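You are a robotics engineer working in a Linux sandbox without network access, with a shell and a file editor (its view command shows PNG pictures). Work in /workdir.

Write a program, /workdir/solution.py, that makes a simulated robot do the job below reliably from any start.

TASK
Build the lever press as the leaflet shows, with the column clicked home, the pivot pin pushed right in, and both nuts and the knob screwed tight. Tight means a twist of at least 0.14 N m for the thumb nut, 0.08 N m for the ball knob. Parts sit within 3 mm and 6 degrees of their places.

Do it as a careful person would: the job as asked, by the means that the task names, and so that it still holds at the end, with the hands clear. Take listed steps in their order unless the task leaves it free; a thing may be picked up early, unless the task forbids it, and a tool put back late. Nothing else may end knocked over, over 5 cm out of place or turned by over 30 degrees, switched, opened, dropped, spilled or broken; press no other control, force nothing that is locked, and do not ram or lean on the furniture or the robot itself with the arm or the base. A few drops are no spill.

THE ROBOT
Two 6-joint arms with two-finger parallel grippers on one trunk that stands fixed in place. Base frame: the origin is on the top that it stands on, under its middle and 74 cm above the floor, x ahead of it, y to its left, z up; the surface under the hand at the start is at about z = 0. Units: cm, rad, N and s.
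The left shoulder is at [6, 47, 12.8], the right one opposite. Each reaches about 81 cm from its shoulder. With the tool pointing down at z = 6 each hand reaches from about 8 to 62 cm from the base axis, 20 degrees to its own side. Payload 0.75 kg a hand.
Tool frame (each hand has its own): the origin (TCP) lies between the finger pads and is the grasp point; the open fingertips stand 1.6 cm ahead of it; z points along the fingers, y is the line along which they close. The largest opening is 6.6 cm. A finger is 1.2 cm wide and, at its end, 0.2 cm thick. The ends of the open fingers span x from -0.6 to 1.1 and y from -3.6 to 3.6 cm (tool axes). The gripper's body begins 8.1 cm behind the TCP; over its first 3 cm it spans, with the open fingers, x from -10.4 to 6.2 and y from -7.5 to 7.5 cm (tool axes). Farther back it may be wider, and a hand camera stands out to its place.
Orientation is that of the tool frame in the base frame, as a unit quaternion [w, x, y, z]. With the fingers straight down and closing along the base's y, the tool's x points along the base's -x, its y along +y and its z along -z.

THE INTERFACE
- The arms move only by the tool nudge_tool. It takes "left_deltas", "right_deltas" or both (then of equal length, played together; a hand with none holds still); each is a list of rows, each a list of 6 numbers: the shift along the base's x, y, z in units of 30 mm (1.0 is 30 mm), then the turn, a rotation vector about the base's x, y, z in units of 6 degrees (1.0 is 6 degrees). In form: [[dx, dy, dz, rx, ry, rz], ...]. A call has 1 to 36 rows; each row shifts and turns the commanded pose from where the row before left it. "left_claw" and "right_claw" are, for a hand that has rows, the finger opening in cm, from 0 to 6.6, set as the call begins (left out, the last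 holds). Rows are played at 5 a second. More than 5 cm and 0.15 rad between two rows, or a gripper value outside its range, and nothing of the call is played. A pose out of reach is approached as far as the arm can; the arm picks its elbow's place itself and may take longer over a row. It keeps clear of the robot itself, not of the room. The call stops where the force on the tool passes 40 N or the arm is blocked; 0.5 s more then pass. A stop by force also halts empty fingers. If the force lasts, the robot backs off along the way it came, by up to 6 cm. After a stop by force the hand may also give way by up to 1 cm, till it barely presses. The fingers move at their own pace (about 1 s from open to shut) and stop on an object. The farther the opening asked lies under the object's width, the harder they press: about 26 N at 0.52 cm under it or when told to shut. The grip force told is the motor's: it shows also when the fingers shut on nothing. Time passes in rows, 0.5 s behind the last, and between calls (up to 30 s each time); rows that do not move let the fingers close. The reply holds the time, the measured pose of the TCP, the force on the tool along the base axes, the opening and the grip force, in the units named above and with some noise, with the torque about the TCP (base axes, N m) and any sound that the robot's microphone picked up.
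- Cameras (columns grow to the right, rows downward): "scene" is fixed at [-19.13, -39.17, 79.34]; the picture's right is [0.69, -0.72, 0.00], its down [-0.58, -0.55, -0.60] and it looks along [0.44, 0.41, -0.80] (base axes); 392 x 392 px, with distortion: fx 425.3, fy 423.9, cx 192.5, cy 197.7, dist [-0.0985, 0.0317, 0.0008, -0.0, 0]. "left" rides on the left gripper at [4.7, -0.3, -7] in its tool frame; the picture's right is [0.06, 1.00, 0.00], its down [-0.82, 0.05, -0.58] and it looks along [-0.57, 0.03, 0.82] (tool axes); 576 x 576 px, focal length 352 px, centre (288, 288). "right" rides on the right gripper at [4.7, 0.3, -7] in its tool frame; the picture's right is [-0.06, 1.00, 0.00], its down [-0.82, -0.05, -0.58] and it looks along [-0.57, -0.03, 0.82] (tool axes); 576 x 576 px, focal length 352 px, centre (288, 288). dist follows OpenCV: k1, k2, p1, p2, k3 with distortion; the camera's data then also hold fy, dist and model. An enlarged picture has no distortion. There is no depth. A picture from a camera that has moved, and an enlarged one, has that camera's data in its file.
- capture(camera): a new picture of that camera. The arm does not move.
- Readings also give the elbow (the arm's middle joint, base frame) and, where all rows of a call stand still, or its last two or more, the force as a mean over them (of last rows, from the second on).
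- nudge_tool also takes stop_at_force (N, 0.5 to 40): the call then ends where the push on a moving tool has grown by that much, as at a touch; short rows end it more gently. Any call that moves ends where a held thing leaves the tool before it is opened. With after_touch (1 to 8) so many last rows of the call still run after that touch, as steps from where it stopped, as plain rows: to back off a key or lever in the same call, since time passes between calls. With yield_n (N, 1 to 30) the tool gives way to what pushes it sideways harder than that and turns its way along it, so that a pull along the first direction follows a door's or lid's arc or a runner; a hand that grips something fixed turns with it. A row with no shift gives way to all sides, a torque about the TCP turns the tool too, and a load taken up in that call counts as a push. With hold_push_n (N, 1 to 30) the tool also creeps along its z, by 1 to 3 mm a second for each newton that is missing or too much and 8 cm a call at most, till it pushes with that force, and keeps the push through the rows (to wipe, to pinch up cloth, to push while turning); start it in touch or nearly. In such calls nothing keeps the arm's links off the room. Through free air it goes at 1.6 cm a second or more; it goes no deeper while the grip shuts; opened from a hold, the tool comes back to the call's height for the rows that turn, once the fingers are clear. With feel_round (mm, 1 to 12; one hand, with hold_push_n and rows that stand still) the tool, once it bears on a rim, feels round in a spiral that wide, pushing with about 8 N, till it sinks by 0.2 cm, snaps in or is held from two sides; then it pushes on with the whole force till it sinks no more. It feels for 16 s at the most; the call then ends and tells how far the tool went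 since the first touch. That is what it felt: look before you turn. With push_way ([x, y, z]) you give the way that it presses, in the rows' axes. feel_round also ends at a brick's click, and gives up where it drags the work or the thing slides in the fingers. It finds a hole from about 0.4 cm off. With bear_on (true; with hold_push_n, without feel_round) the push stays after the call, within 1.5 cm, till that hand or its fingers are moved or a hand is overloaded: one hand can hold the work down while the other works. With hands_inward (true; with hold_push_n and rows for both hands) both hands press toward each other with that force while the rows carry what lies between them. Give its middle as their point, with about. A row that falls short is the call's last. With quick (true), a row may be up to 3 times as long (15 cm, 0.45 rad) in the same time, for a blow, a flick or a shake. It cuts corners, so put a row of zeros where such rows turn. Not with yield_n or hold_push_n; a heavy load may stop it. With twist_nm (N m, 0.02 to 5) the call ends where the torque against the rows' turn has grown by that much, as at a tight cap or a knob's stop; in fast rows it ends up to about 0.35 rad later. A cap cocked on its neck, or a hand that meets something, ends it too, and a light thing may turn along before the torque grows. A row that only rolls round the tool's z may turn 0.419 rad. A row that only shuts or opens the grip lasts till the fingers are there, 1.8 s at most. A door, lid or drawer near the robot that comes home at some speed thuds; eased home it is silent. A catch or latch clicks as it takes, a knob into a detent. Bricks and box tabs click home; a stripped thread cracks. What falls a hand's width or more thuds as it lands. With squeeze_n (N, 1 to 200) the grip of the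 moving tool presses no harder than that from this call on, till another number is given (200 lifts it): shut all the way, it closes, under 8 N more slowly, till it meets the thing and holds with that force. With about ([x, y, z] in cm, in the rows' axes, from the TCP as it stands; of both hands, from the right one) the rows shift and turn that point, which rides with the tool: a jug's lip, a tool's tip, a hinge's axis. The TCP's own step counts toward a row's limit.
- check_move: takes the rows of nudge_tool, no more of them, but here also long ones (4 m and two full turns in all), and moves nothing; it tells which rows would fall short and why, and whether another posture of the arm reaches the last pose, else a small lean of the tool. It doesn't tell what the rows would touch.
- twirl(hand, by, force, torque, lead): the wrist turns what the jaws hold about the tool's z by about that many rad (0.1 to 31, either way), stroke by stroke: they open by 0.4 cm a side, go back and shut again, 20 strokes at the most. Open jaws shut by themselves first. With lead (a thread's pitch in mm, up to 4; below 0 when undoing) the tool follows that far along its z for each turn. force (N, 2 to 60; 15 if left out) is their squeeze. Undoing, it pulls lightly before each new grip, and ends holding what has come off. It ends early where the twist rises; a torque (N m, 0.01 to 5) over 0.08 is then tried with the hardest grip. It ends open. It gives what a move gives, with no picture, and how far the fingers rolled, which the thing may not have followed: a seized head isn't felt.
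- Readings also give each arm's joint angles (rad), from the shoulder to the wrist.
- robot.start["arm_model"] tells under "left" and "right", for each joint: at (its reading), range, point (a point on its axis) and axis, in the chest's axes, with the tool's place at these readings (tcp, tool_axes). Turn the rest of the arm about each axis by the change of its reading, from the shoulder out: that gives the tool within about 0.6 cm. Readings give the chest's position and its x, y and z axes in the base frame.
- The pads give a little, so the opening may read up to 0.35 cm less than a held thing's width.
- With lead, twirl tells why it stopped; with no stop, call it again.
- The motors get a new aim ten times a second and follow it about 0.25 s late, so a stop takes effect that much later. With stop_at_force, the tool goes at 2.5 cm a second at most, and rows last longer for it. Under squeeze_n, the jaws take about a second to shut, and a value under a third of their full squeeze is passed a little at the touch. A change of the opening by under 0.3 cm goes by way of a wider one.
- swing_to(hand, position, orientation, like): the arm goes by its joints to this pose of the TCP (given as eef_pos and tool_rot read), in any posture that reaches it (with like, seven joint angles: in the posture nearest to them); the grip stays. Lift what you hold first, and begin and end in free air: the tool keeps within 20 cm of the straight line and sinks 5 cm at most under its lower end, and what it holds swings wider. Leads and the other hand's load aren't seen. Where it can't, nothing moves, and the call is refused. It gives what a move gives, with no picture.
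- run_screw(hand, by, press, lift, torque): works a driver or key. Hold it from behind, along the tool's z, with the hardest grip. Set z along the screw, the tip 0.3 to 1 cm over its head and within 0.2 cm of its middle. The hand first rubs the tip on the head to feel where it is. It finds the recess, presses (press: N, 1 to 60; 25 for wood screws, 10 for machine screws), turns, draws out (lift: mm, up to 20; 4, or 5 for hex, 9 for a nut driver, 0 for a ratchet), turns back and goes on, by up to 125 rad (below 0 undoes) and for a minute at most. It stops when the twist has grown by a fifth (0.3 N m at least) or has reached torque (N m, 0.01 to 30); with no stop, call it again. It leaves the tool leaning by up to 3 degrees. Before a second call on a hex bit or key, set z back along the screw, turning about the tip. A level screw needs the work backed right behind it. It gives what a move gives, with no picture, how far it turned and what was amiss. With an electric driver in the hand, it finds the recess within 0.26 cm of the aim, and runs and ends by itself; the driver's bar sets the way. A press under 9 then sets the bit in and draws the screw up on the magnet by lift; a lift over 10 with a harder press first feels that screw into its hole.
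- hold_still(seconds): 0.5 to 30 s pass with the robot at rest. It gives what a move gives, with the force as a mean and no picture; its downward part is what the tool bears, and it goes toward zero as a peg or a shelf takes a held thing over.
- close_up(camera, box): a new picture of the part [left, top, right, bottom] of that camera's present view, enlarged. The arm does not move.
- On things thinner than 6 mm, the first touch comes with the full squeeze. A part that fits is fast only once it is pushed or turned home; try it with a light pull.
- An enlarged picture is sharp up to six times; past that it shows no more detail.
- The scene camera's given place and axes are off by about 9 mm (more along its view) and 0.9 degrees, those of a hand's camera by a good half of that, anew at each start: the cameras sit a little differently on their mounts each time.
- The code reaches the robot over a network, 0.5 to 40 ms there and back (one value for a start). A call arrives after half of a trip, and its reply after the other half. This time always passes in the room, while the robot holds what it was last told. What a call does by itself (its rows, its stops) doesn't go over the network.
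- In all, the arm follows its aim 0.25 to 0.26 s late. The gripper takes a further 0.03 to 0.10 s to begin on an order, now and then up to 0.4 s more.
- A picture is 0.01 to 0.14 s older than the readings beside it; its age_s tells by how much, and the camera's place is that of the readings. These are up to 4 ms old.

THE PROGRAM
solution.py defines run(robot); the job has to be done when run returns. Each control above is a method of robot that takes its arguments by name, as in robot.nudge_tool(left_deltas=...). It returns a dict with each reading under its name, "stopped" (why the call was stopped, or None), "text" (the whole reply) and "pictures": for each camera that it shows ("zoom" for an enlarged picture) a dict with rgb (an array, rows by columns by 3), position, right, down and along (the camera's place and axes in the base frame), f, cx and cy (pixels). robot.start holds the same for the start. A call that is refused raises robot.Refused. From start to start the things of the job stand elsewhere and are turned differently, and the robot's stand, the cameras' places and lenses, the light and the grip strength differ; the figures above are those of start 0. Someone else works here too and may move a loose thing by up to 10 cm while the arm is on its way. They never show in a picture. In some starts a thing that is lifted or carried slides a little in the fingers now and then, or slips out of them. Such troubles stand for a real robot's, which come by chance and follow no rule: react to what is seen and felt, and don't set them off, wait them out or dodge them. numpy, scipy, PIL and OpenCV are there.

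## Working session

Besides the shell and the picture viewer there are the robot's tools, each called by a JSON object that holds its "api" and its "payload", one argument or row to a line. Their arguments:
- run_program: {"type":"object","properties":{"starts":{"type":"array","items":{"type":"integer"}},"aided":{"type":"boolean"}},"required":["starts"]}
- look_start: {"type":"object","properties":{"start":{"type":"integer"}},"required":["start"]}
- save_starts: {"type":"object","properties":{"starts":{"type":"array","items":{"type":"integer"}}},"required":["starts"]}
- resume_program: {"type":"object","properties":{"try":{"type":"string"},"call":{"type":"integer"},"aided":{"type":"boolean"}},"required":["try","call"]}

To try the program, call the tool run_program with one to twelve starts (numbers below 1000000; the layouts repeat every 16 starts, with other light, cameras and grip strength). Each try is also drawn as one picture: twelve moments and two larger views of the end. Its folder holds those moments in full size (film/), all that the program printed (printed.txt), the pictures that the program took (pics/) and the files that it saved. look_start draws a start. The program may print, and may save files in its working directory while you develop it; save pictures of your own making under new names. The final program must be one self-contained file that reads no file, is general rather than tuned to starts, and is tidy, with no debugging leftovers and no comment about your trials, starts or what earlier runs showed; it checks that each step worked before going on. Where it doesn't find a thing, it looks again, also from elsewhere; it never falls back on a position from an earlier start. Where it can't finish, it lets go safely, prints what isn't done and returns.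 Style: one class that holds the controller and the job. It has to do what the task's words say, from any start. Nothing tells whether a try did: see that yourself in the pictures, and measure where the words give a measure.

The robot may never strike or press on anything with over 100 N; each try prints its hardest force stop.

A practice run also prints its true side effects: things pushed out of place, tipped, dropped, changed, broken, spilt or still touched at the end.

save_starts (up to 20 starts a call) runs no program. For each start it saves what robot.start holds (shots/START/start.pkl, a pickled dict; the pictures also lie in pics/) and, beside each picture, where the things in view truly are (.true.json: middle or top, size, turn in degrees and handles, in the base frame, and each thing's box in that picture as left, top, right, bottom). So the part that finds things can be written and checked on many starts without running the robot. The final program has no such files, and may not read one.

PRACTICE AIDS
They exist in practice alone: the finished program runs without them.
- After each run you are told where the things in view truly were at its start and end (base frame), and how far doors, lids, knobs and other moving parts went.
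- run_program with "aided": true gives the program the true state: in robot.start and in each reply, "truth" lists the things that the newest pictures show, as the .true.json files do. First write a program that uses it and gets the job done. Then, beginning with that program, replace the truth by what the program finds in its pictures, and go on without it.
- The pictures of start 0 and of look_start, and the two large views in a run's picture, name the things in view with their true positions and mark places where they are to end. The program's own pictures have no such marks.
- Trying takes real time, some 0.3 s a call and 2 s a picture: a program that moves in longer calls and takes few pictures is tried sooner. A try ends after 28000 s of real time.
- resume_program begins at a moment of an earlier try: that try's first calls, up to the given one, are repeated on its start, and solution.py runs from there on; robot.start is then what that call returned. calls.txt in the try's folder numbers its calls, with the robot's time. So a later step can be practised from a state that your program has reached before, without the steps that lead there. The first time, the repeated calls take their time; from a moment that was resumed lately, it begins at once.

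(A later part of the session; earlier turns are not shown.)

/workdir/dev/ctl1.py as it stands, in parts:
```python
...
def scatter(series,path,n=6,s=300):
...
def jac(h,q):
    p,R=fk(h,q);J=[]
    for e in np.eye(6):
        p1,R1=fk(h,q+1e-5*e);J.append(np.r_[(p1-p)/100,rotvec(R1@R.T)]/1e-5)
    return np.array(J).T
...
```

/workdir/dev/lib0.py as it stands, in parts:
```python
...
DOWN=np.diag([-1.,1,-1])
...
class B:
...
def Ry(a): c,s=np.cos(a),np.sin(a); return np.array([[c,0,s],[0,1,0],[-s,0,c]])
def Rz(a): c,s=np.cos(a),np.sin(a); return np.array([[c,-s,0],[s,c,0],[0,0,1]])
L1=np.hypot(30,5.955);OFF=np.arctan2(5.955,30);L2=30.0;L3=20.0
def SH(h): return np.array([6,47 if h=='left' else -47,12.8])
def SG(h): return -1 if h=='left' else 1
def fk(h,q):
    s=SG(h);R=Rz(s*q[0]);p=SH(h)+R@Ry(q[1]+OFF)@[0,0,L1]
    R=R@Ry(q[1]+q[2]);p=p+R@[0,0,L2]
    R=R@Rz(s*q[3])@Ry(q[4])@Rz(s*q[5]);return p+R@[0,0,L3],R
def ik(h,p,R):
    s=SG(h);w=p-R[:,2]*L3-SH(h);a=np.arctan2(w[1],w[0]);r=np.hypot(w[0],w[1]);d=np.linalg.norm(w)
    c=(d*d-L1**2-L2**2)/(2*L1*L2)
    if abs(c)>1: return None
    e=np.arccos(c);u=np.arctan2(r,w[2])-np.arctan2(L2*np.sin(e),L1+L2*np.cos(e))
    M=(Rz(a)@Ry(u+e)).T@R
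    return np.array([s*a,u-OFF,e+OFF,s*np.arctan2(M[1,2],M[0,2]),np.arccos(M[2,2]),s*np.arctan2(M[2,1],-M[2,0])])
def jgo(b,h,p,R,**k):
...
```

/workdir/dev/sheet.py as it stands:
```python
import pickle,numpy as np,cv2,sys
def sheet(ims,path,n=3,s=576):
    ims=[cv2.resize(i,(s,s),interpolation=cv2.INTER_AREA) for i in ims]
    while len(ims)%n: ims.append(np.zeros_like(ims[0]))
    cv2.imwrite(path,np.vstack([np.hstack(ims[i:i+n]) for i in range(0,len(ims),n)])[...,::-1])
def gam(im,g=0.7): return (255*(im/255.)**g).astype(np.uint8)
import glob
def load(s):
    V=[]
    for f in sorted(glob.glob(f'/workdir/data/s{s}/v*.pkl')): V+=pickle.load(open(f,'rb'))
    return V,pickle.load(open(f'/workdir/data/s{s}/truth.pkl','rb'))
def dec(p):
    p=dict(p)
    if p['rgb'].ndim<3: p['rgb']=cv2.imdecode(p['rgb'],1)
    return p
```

View /workdir/tmp/a.png

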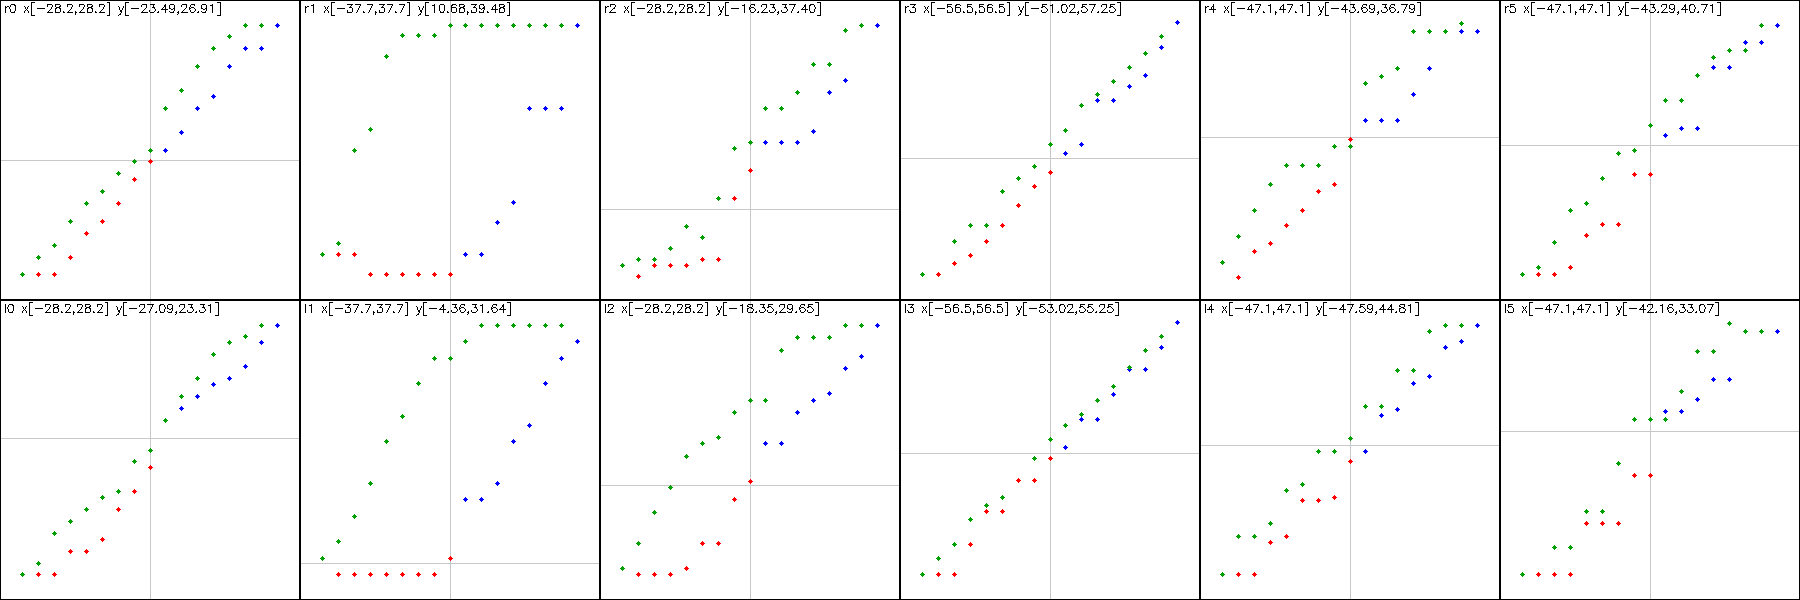

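```bash
cd /workdir && cat > dev/ctl4.py <<'E'
import sys; sys.path.insert(0,'/workdir/dev')
from ctl1 import *
from lib0 import L1
L=pickle.load(open('runs/006_start7/log.pkl','rb'))
def fkj(h,q):
    s=SG(h);R=Rz(s*q[0]);ax=[s*Z,R[:,1],R[:,1]];P=[SH(h),SH(h)];p=SH(h)+R@Ry(q[1]+OFF)@[0,0,L1];P.append(p)
    R=R@Ry(q[1]+q[2]);p=p+R[:,2]*30;ax.append(s*R[:,2]);R=R@Rz(s*q[3]);ax.append(R[:,1]);R=R@Ry(q[4]);ax.append(s*R[:,2]);R=R@Rz(s*q[5]);P+=[p]*3;p=p+R[:,2]*20
    ax=np.array(ax);return p,R,np.c_[np.cross(ax,p-np.array(P))/100,ax].T
def sim(h,A,w,lam,tp,tr):
    t=A[-1][2].copy();prev=t.copy();out=[]
    for l in A:
        for c in((prev+l[2])/2,l[2]):
            pc,Rc=fk(h,c)
            for i in range(50):
                p,R,J=fkj(h,t);e=np.r_[(pc-p)/100,cv2.Rodrigues(Rc@R.T)[0].ravel()]
                if norm(e[:3])<tp and norm(e[3:])<tr: break
                W=np.r_[1,1,1,w,w,w];J=J*W[:,None];t=t+J.T@np.linalg.solve(J@J.T+lam**2*np.eye(6),e*W)
        prev=l[2];out.append(t)
    return np.array(out)
def play(T,Q):
    res=[]
    for j in range(6):
        hs=np.linspace(0,[6,30,12,8,12,8][j],25)/1000;x=np.full(25,T[0,j]);xs=[]
        for t in T[:,j]: x=np.clip(x,t-hs,t+hs);xs.append(x)
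        e=(np.array(xs)-Q[:,j:j+1])[44 if j else 4:];k=e.std(0).argmin();res.append((e.std(0)[k]*1000,hs[k]*1000))
    return np.array(res)
if __name__=='__main__':
  R=[]
  for w in(.1,.2,.3,.5,1):
    for lam in(.02,.03,.05,.08,.1):
        for tp,tr in((1e-3,1e-2),(5e-4,1e-2),(2e-3,2e-2),(1e-3,2e-2),(1.5e-3,1.5e-2),(2e-3,1e-2)):
            r=[]
            for h in('right','left'):
                A=[l for l in L if l[0]==h];r.append(play(sim(h,A,w,lam,tp,tr),np.array([l[3] for l in A])))
            R.append((np.mean(r,0)[:,0].sum(),w,lam,tp,tr,r[0][:,0],r[1][:,0],r[0][:,1],r[1][:,1]))
  for r in sorted(R,key=lambda r:r[0])[:8]: print(*r)
  print([play(np.array([l[2] for l in L if l[0]==h]),np.array([l[3] for l in L if l[0]==h]))[:,0] for h in('right','left')])
E
time python3 dev/ctl4.py
```

```text
13.107169101165848 0.2 0.1 0.001 0.01 [0.71 2.02 2.62 1.84 3.08 2.14] [2.12 2.55 1.82 2.   2.1  3.21] [ 2.5  13.75  0.    1.    0.    0.  ] [ 0.75 11.25  3.5   1.33  1.5   0.  ]
13.207550211354384 0.1 0.05 0.001 0.01 [0.68 2.12 2.6  1.82 3.16 2.58] [2.02 2.49 1.96 2.01 1.92 3.05] [ 2.5  21.25  0.    1.    0.    0.  ] [ 0.5  11.25  3.5   1.33  0.5   0.  ]
13.320463857610424 0.2 0.1 0.0005 0.01 [0.72 2.12 2.75 1.93 2.88 2.14] [2.09 2.61 2.03 2.   2.2  3.17] [ 2.5  21.25  0.    1.33  0.    0.  ] [ 1.   11.25  3.5   1.67  2.    0.  ]
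13.387068470500743 0.1 0.05 0.0005 0.01 [0.69 2.13 2.85 1.93 3.06 2.16] [2.03 2.57 2.11 2.01 2.24 3.  ] [ 2.5  21.25  0.    1.33  1.    0.  ] [ 1.   11.25  3.5   1.67  2.    0.  ]
13.50328549064432 0.2 0.08 0.001 0.01 [0.69 2.12 2.67 1.9  3.07 2.83] [2.02 2.59 1.97 1.99 1.93 3.23] [ 2.5  20.    0.    1.33  0.    0.  ] [ 0.5  11.25  3.5   1.33  1.    0.  ]
13.518787005384057 0.3 0.08 0.001 0.01 [0.69 2.12 2.67 2.   2.96 2.8 ] [2.01 2.62 2.05 2.04 1.95 3.11] [ 2.5  20.    0.    1.33  1.    0.  ] [ 0.5  11.25  3.5   1.67  1.    0.  ]
13.54319448912661 0.3 0.1 0.001 0.01 [0.7  2.17 2.54 1.96 2.95 2.81] [2.06 2.6  1.94 2.01 2.17 3.17] [ 2.5  20.    0.    1.33  1.5   0.  ] [ 0.5  11.25  3.5   1.33  2.    0.  ]
13.544151822008226 0.1 0.08 0.0005 0.01 [0.73 1.96 2.94 1.82 3.05 2.48] [2.08 2.44 1.88 2.17 2.1  3.42] [ 2.5 15.   0.   1.   0.   0. ] [ 1.   11.25  3.5   1.67  1.5   0.  ]
[array([0.7 , 2.13, 2.96, 2.11, 3.47, 2.07]), array([2.08, 2.65, 2.27, 2.15, 2.35, 2.76])]
real	0m17.725s
user	0m17.541s
sys	0m0.058s
```

```bash
cd /workdir && python3 - <<'E'
import sys; sys.path.insert(0,'/workdir/dev')
from sheet import *
ims=[]
for s in (7,11):
    V,T=load(s)
    ims+=[gam(dec(v['zoom'])['rgb'])[::-1,::-1] for v in V if v['name'] in('press head',) and v['zoom'] is not None]
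V,T=load(7)
ims+=[gam(dec(v['zoom'])['rgb'])[::-1,::-1] for v in V if v['name'] in('red lever',) and v['zoom'] is not None]
sheet(ims,'tmp/b.png',5,390)
E
```

```text
(no output)
```

View /workdir/tmp/b.png

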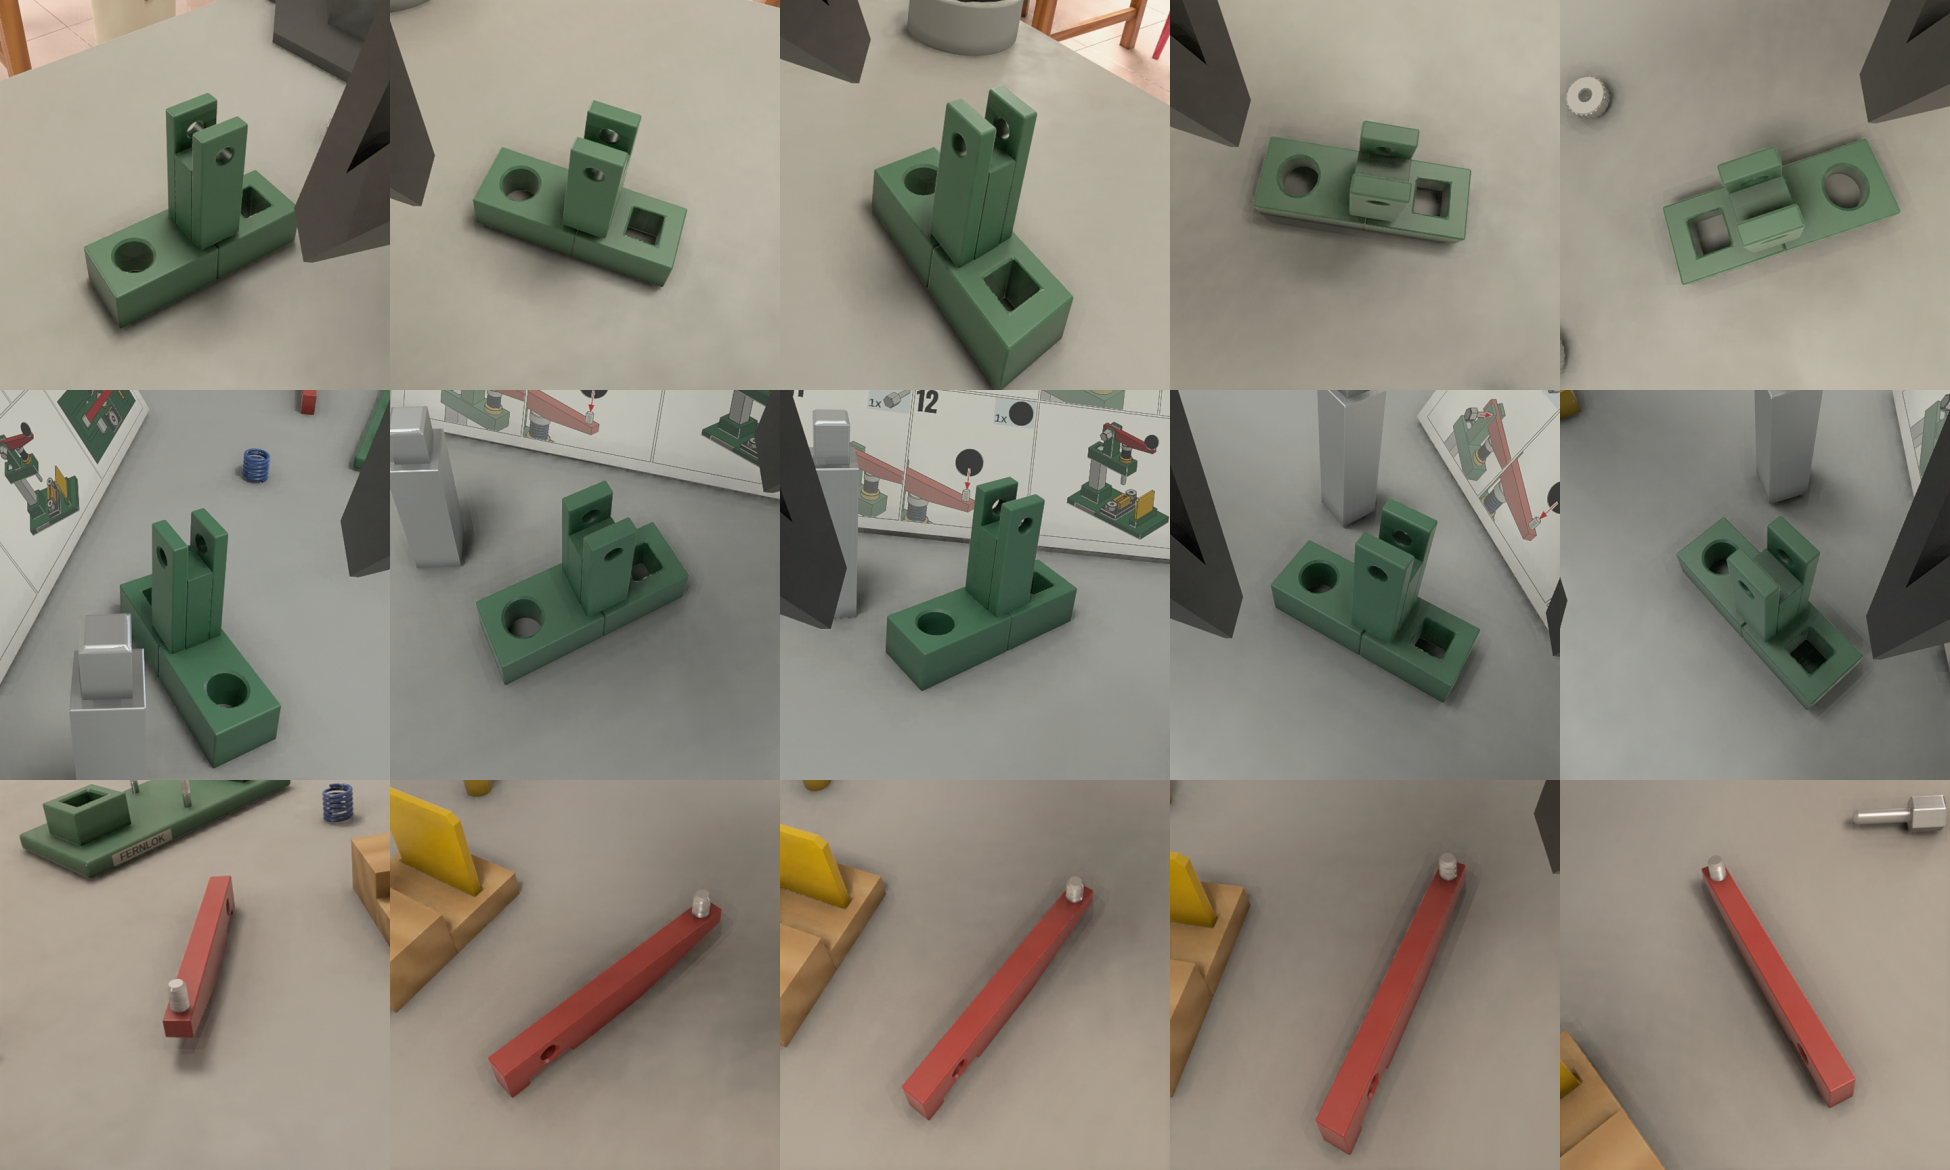

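```bash
cd /workdir && cat > solution.py <<'E'
import sys; sys.path.insert(0,'/workdir/dev')
from lib0 import *
def run(robot):
    b=B(robot);log=[];h='right'
    jgo(b,'left',[28,45,25],DOWN)
    def sw(p,R):
        qq=Rot.from_matrix(R).as_quat()
        b.st=robot.swing_to(hand=h,position=list(p),orientation=[qq[3],*qq[:3]]);b.cmd[h]=(np.array(p,float),R);return b.st
    jgo(b,h,[20,-2,16],Rz(1.2)@DOWN);q0=ik(h,*b.cmd[h])
    for mode in ('plain','wig','wig5','swing'):
        sw(*fk(h,q0))
        for j in (0,1,2,3,4,5):
            for d in np.r_[1:9,7:-9:-1,-7:1]*[.001,.004,.0015,.0015,.002,.0015][j]:
                q=q0+np.eye(6)[j]*d;p,R=fk(h,q);p0,R0=b.cmd[h]
                row=np.r_[(p-p0)/3,np.degrees(Rot.from_matrix(R@R0.T).as_rotvec())/6];z=np.r_[0,0,.15/3,0,0,0];w=np.r_[0,0,0,R[:,2]*.06]
                if mode=='swing': r=sw(p,R)
                else:
                    rows={'plain':[row,0*z,0*z],'wig':[row+z,-2*z,2*z,-z],'wig5':[row+w,-2*w,2*w,-w]}[mode]
                    r=robot.nudge_tool(right_deltas=np.array(rows).tolist());b.cmd[h]=(p,R)
                log.append((mode,j,q,np.delete(r[h+'_joint angles'],2),np.r_[r[h+'_wrist_force'],r[h+'_ft_torque']],r[h+'_eef_pos'],r[h+'_tool_rot']))
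        print(r['text'][:600])
    pickle.dump(log,open('log.pkl','wb'))
E
cat > dev/ctl5.py <<'E'
import sys; sys.path.insert(0,'/workdir/dev')
from ctl1 import *
L=pickle.load(open(sys.argv[1]+'/log.pkl','rb'));S=[]
for h in('plain','wig','wig5','swing'):
    A=[l for l in L if l[0]==h];qc=np.array([l[2] for l in A]);q=np.array([l[3] for l in A]);J=np.array([l[1] for l in A]);q0=qc[-1]
    for j in range(6): S.append((f'{h}{j}',[((qc-q0)[J==j,j][k]*1000,(q-q0)[J==j,j][k]*1000) for k in(slice(0,8),slice(8,24),slice(24,32))]))
scatter(S,'/workdir/tmp/a.png')
E
```

```text
(no output)
```

{"api": "run_program", "payload": {
  "starts": [7]
}}

```text
start 7: the program ran to its end; ended at 890 s after 774 calls; force stops 0; side effects: none; picture: runs/008_start7/film.png
truly, at the start (base frame, cm): press base middle [24.2, -1.9, 1.9], turned 52.0 degrees; die plate middle [39.5, 14.0, 0.5], turned -87.0 degrees; brass nest middle [40.4, 41.8, 1.2], turned 10.0 degrees; press head middle [15.2, 19.1, 4.4], turned -93.0 degrees; guide bush middle [51.7, -27.4, 1.9], turned 160.0 degrees; return spring middle [37.4, -4.2, 1.1], turned 124.0 degrees; steel ram middle [42.6, -15.5, 5.2], turned -74.0 degrees; finger guard middle [44.1, -20.5, 3.4], turned -74.0 degrees; red lever middle [31.9, -22.7, 1.6], turned -88.0 degrees; pivot pin middle [21.4, -28.6, 0.9], turned -114.0 degrees; thumb nut middle [24.5, 26.5, 0.7], turned 48.0 degrees; thumb nut middle [13.2, 31.8, 0.7], turned -160.0 degrees; square column middle [43.3, 27.5, 5.6], turned -95.0 degrees; ball knob middle [41.7, -44.3, 1.4], turned 52.0 degrees; wooden holder middle [43.3, -18.0, 1.5], turned -74.0 degrees; leaflet middle [60.2, 1.5, 13.3], turned -88.0 degrees
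truly, at the end (base frame, cm): press base middle [24.2, -1.9, 1.9], turned 52.0 degrees; die plate middle [39.5, 14.0, 0.5], turned -87.0 degrees; brass nest middle [40.4, 41.8, 1.2], turned 10.0 degrees; press head middle [15.2, 19.1, 4.4], turned -93.0 degrees; guide bush middle [51.7, -27.4, 1.9], turned 160.0 degrees; return spring middle [37.4, -4.2, 1.1], turned 124.0 degrees; steel ram middle [42.6, -15.5, 5.2], turned -74.0 degrees; finger guard middle [44.1, -20.5, 3.4], turned -74.0 degrees; red lever middle [31.9, -22.7, 1.6], turned -88.0 degrees; pivot pin middle [21.4, -28.6, 0.9], turned -114.0 degrees; thumb nut middle [24.5, 26.5, 0.7], turned 48.0 degrees; thumb nut middle [13.2, 31.8, 0.7], turned -160.0 degrees; square column middle [43.3, 27.5, 5.6], turned -95.0 degrees; ball knob middle [41.7, -44.3, 1.4], turned 52.0 degrees; wooden holder middle [43.3, -18.0, 1.5], turned -74.0 degrees; leaflet middle [60.2, 1.5, 13.3], turned -88.0 degrees
t: 228.3
left_eef_pos: [27.86, 44.97, 25.57]
left_tool_rot: [0.001, 0.0, 1.0, -0.007]
left_wrist_force: [-0.2, 1.1, 0.2]
left_mean force: [0.14, 0.2, -0.06]
left_ft_torque: [0.02, 0.0, 0.02]
left_width: 6.63
left_gripper_force: 0.0
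left_joint angles: [0.08, -0.459, 0.0, 1.922, 0.014, 1.676, 0.08]
left_elbow: [-1.88, 47.43, 42.26]
right_eef_pos: [19.94, -2.15, 14.97]
right_tool_rot: [-0.01, -0.566, 0.824, -0.008]
right_wrist_force: [-2.0, -5.9, -4.0]
right_mean force: [-1.85, -6.8, -3.32]
right_ft_torque: [0.35, -0.03, 0.02]
right_width: 6.58
right_gripper_force: 0.1
right_joint angles: [1.269,
t: 487.2
left_eef_pos: [27.86, 44.97, 25.57]
left_tool_rot: [0.001, 0.0, 1.0, -0.007]
left_wrist_force: [-0.5, -1.1, -0.1]
left_ft_torque: [0.0, 0.02, -0.02]
left_width: 6.63
left_gripper_force: 0.1
left_joint angles: [0.08, -0.459, 0.0, 1.922, 0.014, 1.676, 0.08]
left_elbow: [-1.88, 47.43, 42.26]
right_eef_pos: [19.93, -2.1, 15.01]
right_tool_rot: [-0.01, -0.566, 0.825, -0.008]
right_wrist_force: [-0.5, -1.4, 0.4]
right_ft_torque: [-0.09, 0.17, 0.02]
right_width: 6.58
right_gripper_force: 0.0
right_joint angles: [1.271, 0.419, 0.0, 1.244, 0.0, 1.504, 0.066]
right_elbow: [11.4, -30.05, 37.89]

t: 746.1
left_eef_pos: [27.86, 44.97, 25.57]
left_tool_rot: [0.001, 0.0, 1.0, -0.007]
left_wrist_force: [0.1, 0.6, 0.6]
left_ft_torque: [0.01, -0.02, 0.03]
left_width: 6.63
left_gripper_force: 0.0
left_joint angles: [0.08, -0.459, 0.0, 1.922, 0.014, 1.676, 0.08]
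left_elbow: [-1.88, 47.43, 42.26]
right_eef_pos: [19.95, -2.02, 15.05]
right_tool_rot: [-0.01, -0.565, 0.825, -0.008]
right_wrist_force: [-1.5, -5.8, -2.9]
right_ft_torque: [0.41, -0.01, -0.04]
right_width: 6.58
right_gripper_force: 0.0
right_joint angles: [1.271, 0.421, 0.0, 1.241, 0.0, 1.504, 0.068]
right_elbow: [11.16, -29.99, 37.67
t: 889.7
left_eef_pos: [27.86, 44.97, 25.57]
left_tool_rot: [0.001, 0.0, 1.0, -0.007]
left_wrist_force: [-0.7, 0.2, 0.6]
left_ft_torque: [0.01, -0.02, 0.0]
left_width: 6.63
left_gripper_force: 0.1
left_joint angles: [0.08, -0.459, 0.0, 1.922, 0.014, 1.676, 0.08]
left_elbow: [-1.88, 47.43, 42.26]
right_eef_pos: [19.99, -2.04, 15.09]
right_tool_rot: [-0.01, -0.566, 0.824, -0.008]
right_wrist_force: [-0.8, -7.3, -2.0]
right_ft_torque: [0.31, 0.05, -0.03]
right_width: 6.58
right_gripper_force: 0.1
right_joint angles: [1.269, 0.421, 0.0, 1.241, 0.0, 1.504, 0.065]
right_elbow: [11.3, -30.22, 37.76]
```

```bash
cd /workdir && python3 dev/ctl5.py runs/008_start7
```

```text
(no output)
```

View /workdir/tmp/a.png

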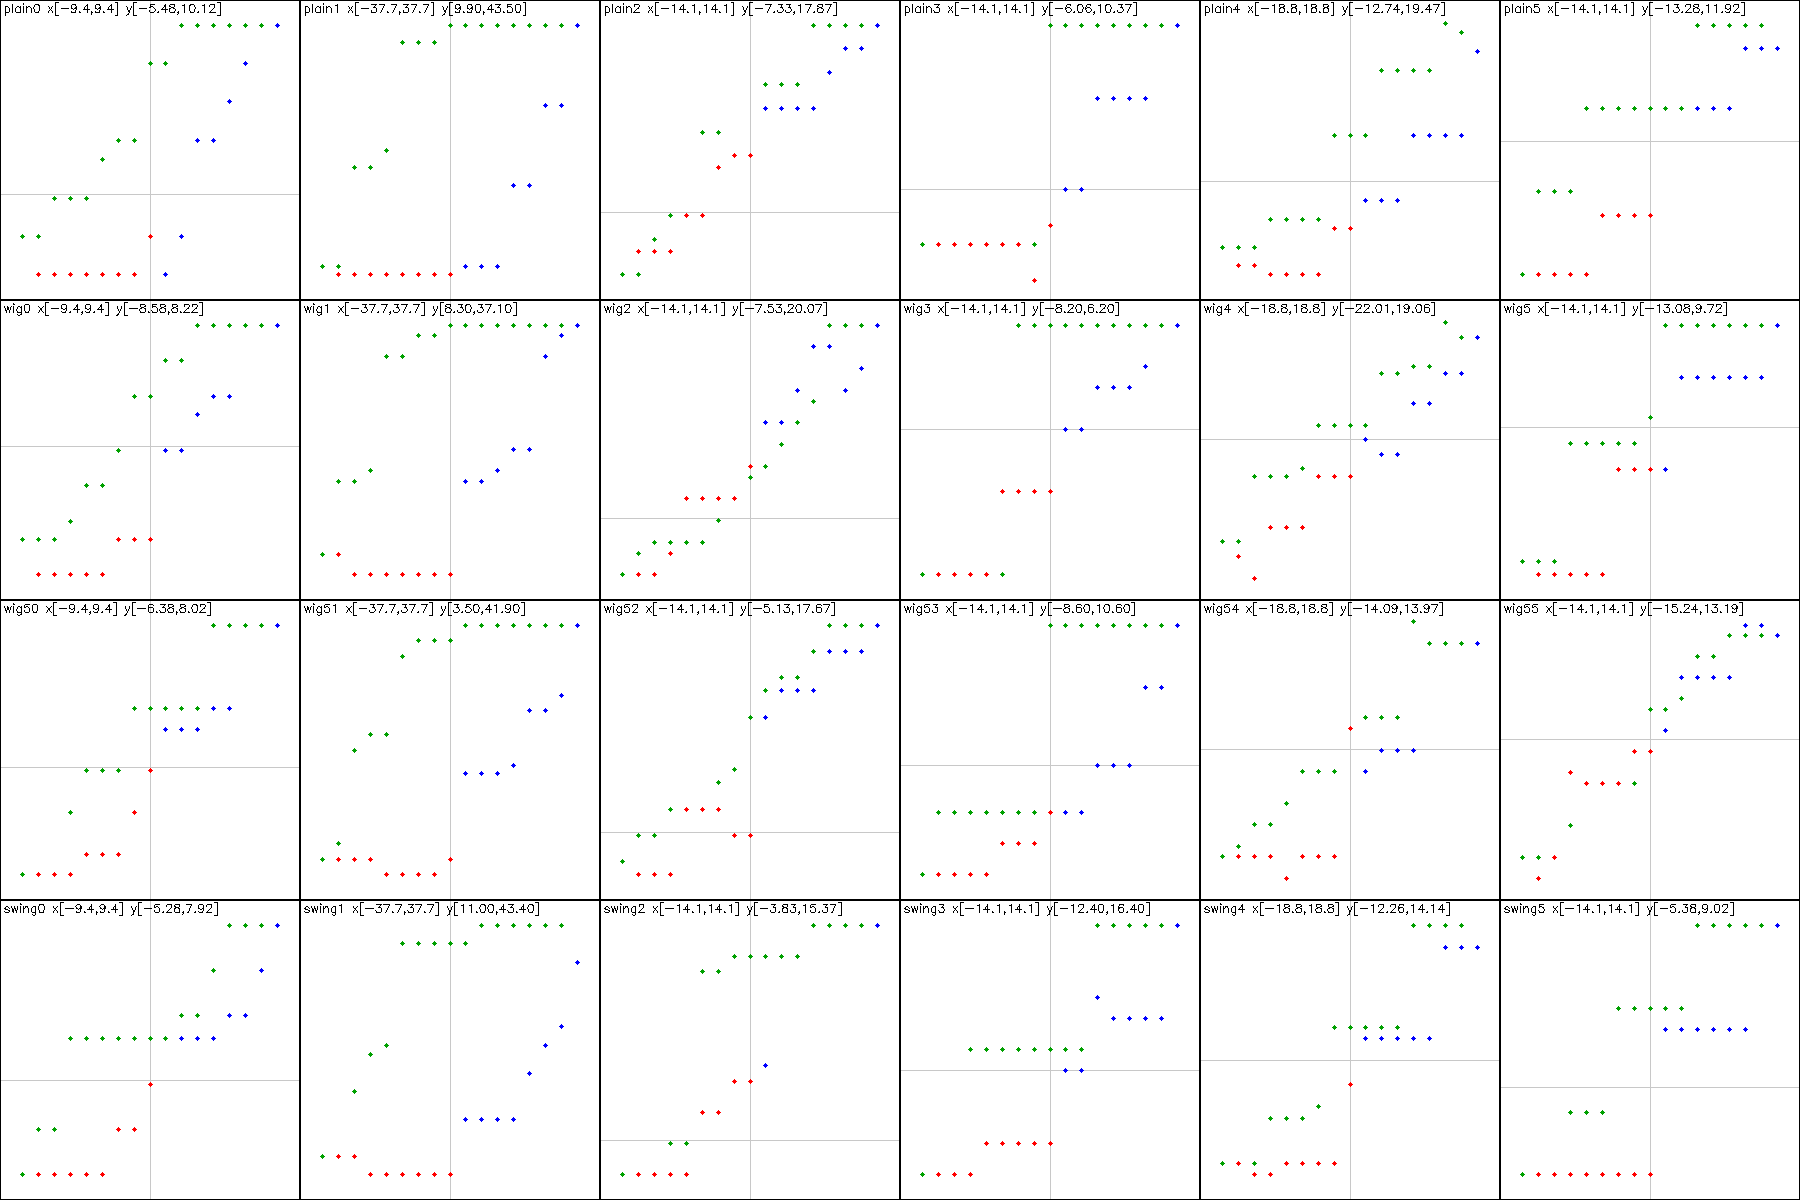

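```bash
cd /workdir && python3 - <<'E'
import sys; sys.path.insert(0,'/workdir/dev')
from ctl1 import *
L=pickle.load(open('runs/008_start7/log.pkl','rb'))
np.set_printoptions(precision=1)
A=[l for l in L if l[0]=='plain'];q0=A[-1][2];p0=fk('right',q0)[0];B=Rz(q0[0])
for l in A[32:58]+A[64:84]+A[128:150]:
    print(l[1],'%5.1f'%((l[2]-q0)*1000)[l[1]],((l[3]-q0)*1000).round().astype(int),(np.array(l[5])-p0)@B*10,(-jac('right',q0).T@l[4])[[1,2,4]].round(2).tolist())
E
```

```text
1   4.0 [ 0 14  4 -2  5  3] [-1.  -0.9 -7.4] [2.49, 3.0, 0.86]
1   8.0 [ 0 14  7 -2  0  3] [-0.8 -0.6 -8.5] [2.61, 3.06, 0.86]
1  12.0 [ 0 14 11 -2 -4  3] [-1.1 -0.4 -9.7] [2.16, 2.38, 0.55]
1  16.0 [ 0 23  7 -2  3  3] [ -2.   -0.3 -12.3] [-1.08, -5.22, -3.72]
1  20.0 [ 0 23  7 -2  0  3] [ -0.9  -0.5 -12.6] [1.51, -0.43, -1.46]
1  24.0 [ 0 32  7 -2  2  3] [ -0.9  -0.5 -16.6] [0.18, -1.57, -1.4]
1  28.0 [ 0 32  7 -2  0  3] [ -0.6  -0.4 -16.8] [1.8, 0.38, -0.95]
1  32.0 [ 0 41  9 -2  2  3] [ -1.1  -0.5 -21.1] [-1.05, -5.59, -3.77]
1  28.0 [ 0 41  7 -2  2  3] [ -1.1  -0.5 -21. ] [-0.42, -2.74, -2.05]
1  24.0 [ 0 41  7 -2  3  3] [ -0.9  -0.4 -20.9] [-1.12, -3.75, -2.28]
1  20.0 [ 0 41  7  2 -2  3] [ -0.5   0.2 -20.9] [1.68, 4.05, 2.16]
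1  16.0 [ 0 41  7  2 -2  3] [ -0.5   0.2 -20.8] [-0.72, -0.6, 0.05]
1  12.0 [ 0 41  7  2  3  3] [ -1.    0.3 -20.7] [-2.42, -3.36, -1.22]
1   8.0 [ 0 41  7  0  3  3] [ -1.   -0.1 -20.5] [-0.74, 1.14, 1.3]
1   4.0 [ 0 41  7  0  2  3] [ -1.    0.1 -20.4] [0.08, 3.2, 2.31]
1   0.0 [ 0 41  5  0  2  3] [ -1.    0.3 -19.9] [-2.8, -2.94, -0.67]
1  -4.0 [ 0 39  5  0  2  3] [ -0.9   0.2 -19.5] [-1.28, 1.23, 1.47]
1  -8.0 [ 0 39  4  0  2  3] [ -0.5  -0.1 -19. ] [-3.77, -2.92, -0.14]
1 -12.0 [ 0 39  4  0  3  3] [ -0.3   0.1 -18.4] [-3.26, -1.71, 0.61]
1 -16.0 [ 0 27  5  0 -4  3] [  0.2  -0.  -14.1] [-0.35, 3.75, 3.16]
1 -20.0 [ 0 25  7  0 -4  3] [  0.   -0.1 -13.6] [-1.11, 2.91, 3.14]
1 -24.0 [ 0 25  5  0  2  3] [ -1.1  -0.  -12.8] [-3.41, -0.96, 1.28]
1 -28.0 [ 0 14  7  0 -2  3] [-0.3  0.  -8.3] [0.01, 5.08, 3.94]
1 -32.0 [ 0 14  7  0 -2  3] [-0.3  0.  -8. ] [-1.5, 1.98, 2.57]
1 -28.0 [ 0 13  7  0 -2  3] [-0.4  0.1 -7.8] [-0.13, 4.94, 3.92]
1 -24.0 [ 0 13  7 -2 -2  3] [-0.9 -0.4 -7.4] [-2.08, -1.42, 0.25]
2   1.5 [ 0 13  9  2 -5  3] [-0.6  0.1 -7.8] [2.23, 3.0, 1.03]
2   3.0 [ 0 13  9  2 -4  3] [-0.7  0.2 -7.9] [0.33, -0.18, -0.01]
2   4.5 [ 0 13  9  2 -4  3] [-0.8  0.2 -8.1] [1.27, 0.86, 0.27]
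2   6.0 [ 0 13  9  2 -4  3] [-1.   0.1 -8.3] [1.26, 1.25, 0.53]
2   7.5 [ 0 13 12  2 -4  3] [-1.7  0.  -9.6] [1.1, 0.87, 0.04]
2   9.0 [ 0 13 14  2 -4  3] [-1.8 -0.  -9.7] [0.46, -0.07, -0.02]
2  10.5 [ 0 13 14  2 -4  3] [-1.9 -0.1 -9.8] [0.29, -0.5, -0.28]
2  12.0 [ 0 13 16  2 -4  3] [ -2.6  -0.1 -10.4] [1.92, 2.93, 1.28]
2  10.5 [ 0 13 16  2 -4  3] [ -2.7  -0.1 -10.6] [1.66, 2.46, 1.11]
2   9.0 [ 0 13 16  2 -4  3] [ -2.8  -0.1 -10.7] [-0.44, -1.48, -0.8]
2   7.5 [ 0 14 16  2 -2  3] [ -2.7  -0.1 -10.7] [-0.73, -2.55, -1.49]
2   6.0 [ 0 14 16  2  0  3] [ -3.   -0.1 -10.5] [-1.43, -4.06, -2.31]
2   4.5 [ 0 14 11  2  3  3] [-2.5 -0.3 -9.3] [0.22, -0.76, -0.74]
2   3.0 [ 0 14 11  2  3  3] [-2.4 -0.2 -9.3] [0.79, -0.41, -0.78]
2   1.5 [ 0 14 11  2  3  3] [-2.3 -0.2 -9.2] [-1.92, -4.9, -2.77]
2   0.0 [ 0 14  5  2  5  3] [-1.7  0.1 -8.2] [-1.6, -4.95, -2.98]
2  -1.5 [ 0 14  5 -3  0  3] [-0.8 -0.7 -8.1] [0.99, 1.74, 0.61]
2  -3.0 [ 0 14  7 -3  0  3] [-0.8 -0.7 -8.2] [1.24, 1.45, 0.27]
2  -4.5 [ 0 14  7  0  0  3] [-1.  -0.2 -8.3] [0.28, -0.26, -0.56]
2  -6.0 [ 0 14  0  0  0  3] [ 0.4 -0.1 -6.9] [-1.08, -2.97, -1.71]
4   2.0 [ 0 16  7 -2 -2  3] [-0.8 -0.  -9.7] [0.07, 0.08, -0.05]
4   4.0 [ 0 16  7 -2 -2  3] [-0.8 -0.  -9.7] [-0.02, -0.55, -0.13]
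4   6.0 [ 0 16  7 -2 -2  3] [-0.9  0.  -9.7] [-0.49, -0.8, -0.12]
4   8.0 [ 2 16  7 -2  5  3] [-2.1 -0.  -9.5] [-0.84, -2.71, -1.49]
4  10.0 [ 0 18  7 -2  5  3] [-2.1 -0.  -9.5] [1.16, 1.43, 0.72]
4  12.0 [ 0 18  7 -2  5  3] [-2.2 -0.1 -9.6] [0.79, 1.17, 0.67]
4  14.0 [ 0 18  7 -2  5  3] [-2.4 -0.1 -9.8] [0.87, 2.23, 1.56]
4  16.0 [ 0 18  9 -2 14  3] [ -4.1  -0.1 -10. ] [-0.64, -1.31, -0.44]
4  14.0 [ 0 18  7  0 16  3] [-4.3 -0.1 -9.8] [-0.98, -3.26, -1.88]
4  12.0 [ 0 18  5  0 17  3] [-4.3 -0.1 -9.5] [-2.26, -5.04, -2.68]
4  10.0 [ 0 18  7  0 12  3] [-3.4  0.  -9.3] [1.41, 2.39, 0.93]
4   8.0 [ 0 18  5  0 12  3] [-3.3  0.  -9.3] [-0.61, -1.13, -0.77]
4   6.0 [ 0 18  5  0 12  3] [-3.2 -0.1 -9.3] [-0.2, -0.56, -0.5]
4   4.0 [ 0 18  5  0 12  3] [-3.1 -0.  -9.3] [-0.73, -0.94, -0.58]
4   2.0 [ 0 18  5  0  5  3] [-1.7 -0.2 -9.4] [1.27, 2.29, 0.92]
4   0.0 [ 0 18  5  0  5  3] [-1.7 -0.2 -9.4] [-1.06, -2.54, -1.48]
4  -2.0 [ 0 18  5  0  5  3] [-1.5 -0.3 -9.2] [-1.05, -2.74, -1.66]
4  -4.0 [ 0 18  5  0 -4  3] [-0.3 -0.3 -9.4] [0.81, 1.76, 0.74]
4  -6.0 [ 0 18  5  0 -4  3] [-0.3 -0.3 -9.6] [0.56, 1.44, 0.61]
4  -8.0 [ 0 18  5  0 -4  3] [-0.2 -0.3 -9.5] [-1.71, -4.36, -2.61]
4 -10.0 [ 0 18  5  0 -4  3] [-0.  -0.2 -9.3] [-1.54, -3.87, -2.3]
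4 -12.0 [ 0 18  4  0 -7  3] [ 0.9  0.1 -9.1] [0.11, 0.46, 0.03]
```

```bash
cd /workdir
python3 - <<'E'
import sys; sys.path.insert(0,'/workdir/dev')
from ctl1 import *
from scipy.optimize import least_squares
D=[]
for s in (6,7,11):
    W,mount,O=pickle.load(open(f'/workdir/data/cal{s}.pkl','rb'))
    D+=[(o['h'],np.delete(o['st'][o['h']+'_joint angles'],2),np.array(o['st'][o['h']+'_eef_pos'])) for o in O]
    print(mount['left'][0].round(4)[:3].tolist(),mount['right'][0].round(4)[:3].tolist())
def f(x,h,q):
    s=SG(h);R=Rz(s*q[0]);p=SH(h)+[0,0,x[0]]+R@Ry(q[1])@[x[1],0,x[2]]
    R=R@Ry(q[1]+q[2]);p=p+R@[0,0,x[3]]
    R=R@Rz(s*q[3])@Ry(q[4])@Rz(s*q[5]);return p+R@[0,0,x[4]]
r=least_squares(lambda x:np.concatenate([f(x,h,q)-p for h,q,p in D]),[0,5.955,30,30,20]);print(r.x.tolist(),r.fun.std())
for s in range(0,16,3):
    d=pickle.load(open(f'shots/{s}/start.pkl','rb'));print(d['chest position'],d['arm_model']['right']['point'][1],d['left_eef_pos'],d['right_eef_pos'],d['pictures']['left']['f'],d['pictures']['right']['f'],d['pictures']['left']['rgb'].shape)
E
```

```text
[[0.0593, -0.8172, -0.5733, 4.7605], [0.9982, 0.0488, 0.0337, -0.2496], [0.0004, -0.5743, 0.8187, -6.9439]] [[-0.0608, -0.8162, -0.5746, 4.7392], [0.9981, -0.0497, -0.0351, 0.2195], [0.0001, -0.5757, 0.8177, -6.8917]]
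[[0.0594, -0.8169, -0.5737, 4.741], [0.9982, 0.0486, 0.0341, -0.2637], [0.0, -0.5747, 0.8184, -6.927]] [[-0.0597, -0.8168, -0.5739, 4.719], [0.9982, -0.0488, -0.0345, 0.2464], [0.0002, -0.5749, 0.8182, -6.8974]]
[[0.0604, -0.8168, -0.5738, 4.7504], [0.9982, 0.0494, 0.0348, -0.328], [-0.0001, -0.5749, 0.8183, -6.9248]] [[-0.0592, -0.8167, -0.574, 4.7503], [0.9982, -0.0485, -0.0339, 0.2723], [-0.0002, -0.575, 0.8181, -6.8856]]
[0.013871512908394291, 5.95082891004222, 30.00169604047044, 30.004779314012964, 19.98644095813575] 0.026007188336748425
[-0.0, -0.01, 12.81] [6.0, -47.0, 0.0] [32.43, 14.31, 21.59] [33.58, -11.24, 21.53] 352.4 352.4 (576, 576, 3)
[0.02, 0.0, 12.79] [6.0, -47.0, 0.0] [36.66, 20.23, 21.58] [27.51, -9.2, 21.62] 352.4 352.4 (576, 576, 3)
[-0.01, 0.0, 12.82] [6.0, -47.0, 0.0] [31.61, 16.04, 24.81] [33.29, -12.01, 21.49] 352.4 352.4 (576, 576, 3)
[-0.01, 0.01, 12.81] [6.0, -47.0, 0.0] [33.95, 10.1, 21.49] [29.52, -19.51, 27.24] 352.4 352.4 (576, 576, 3)
[-0.0, 0.0, 12.79] [6.0, -47.0, 0.0] [32.75, 13.5, 21.57] [31.27, -16.63, 27.07] 352.4 352.4 (576, 576, 3)
[-0.01, -0.0, 12.79] [6.0, -47.0, 0.0] [32.59, 13.95, 27.06] [31.04, -17.03, 25.67] 352.4 352.4 (576, 576, 3)
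```

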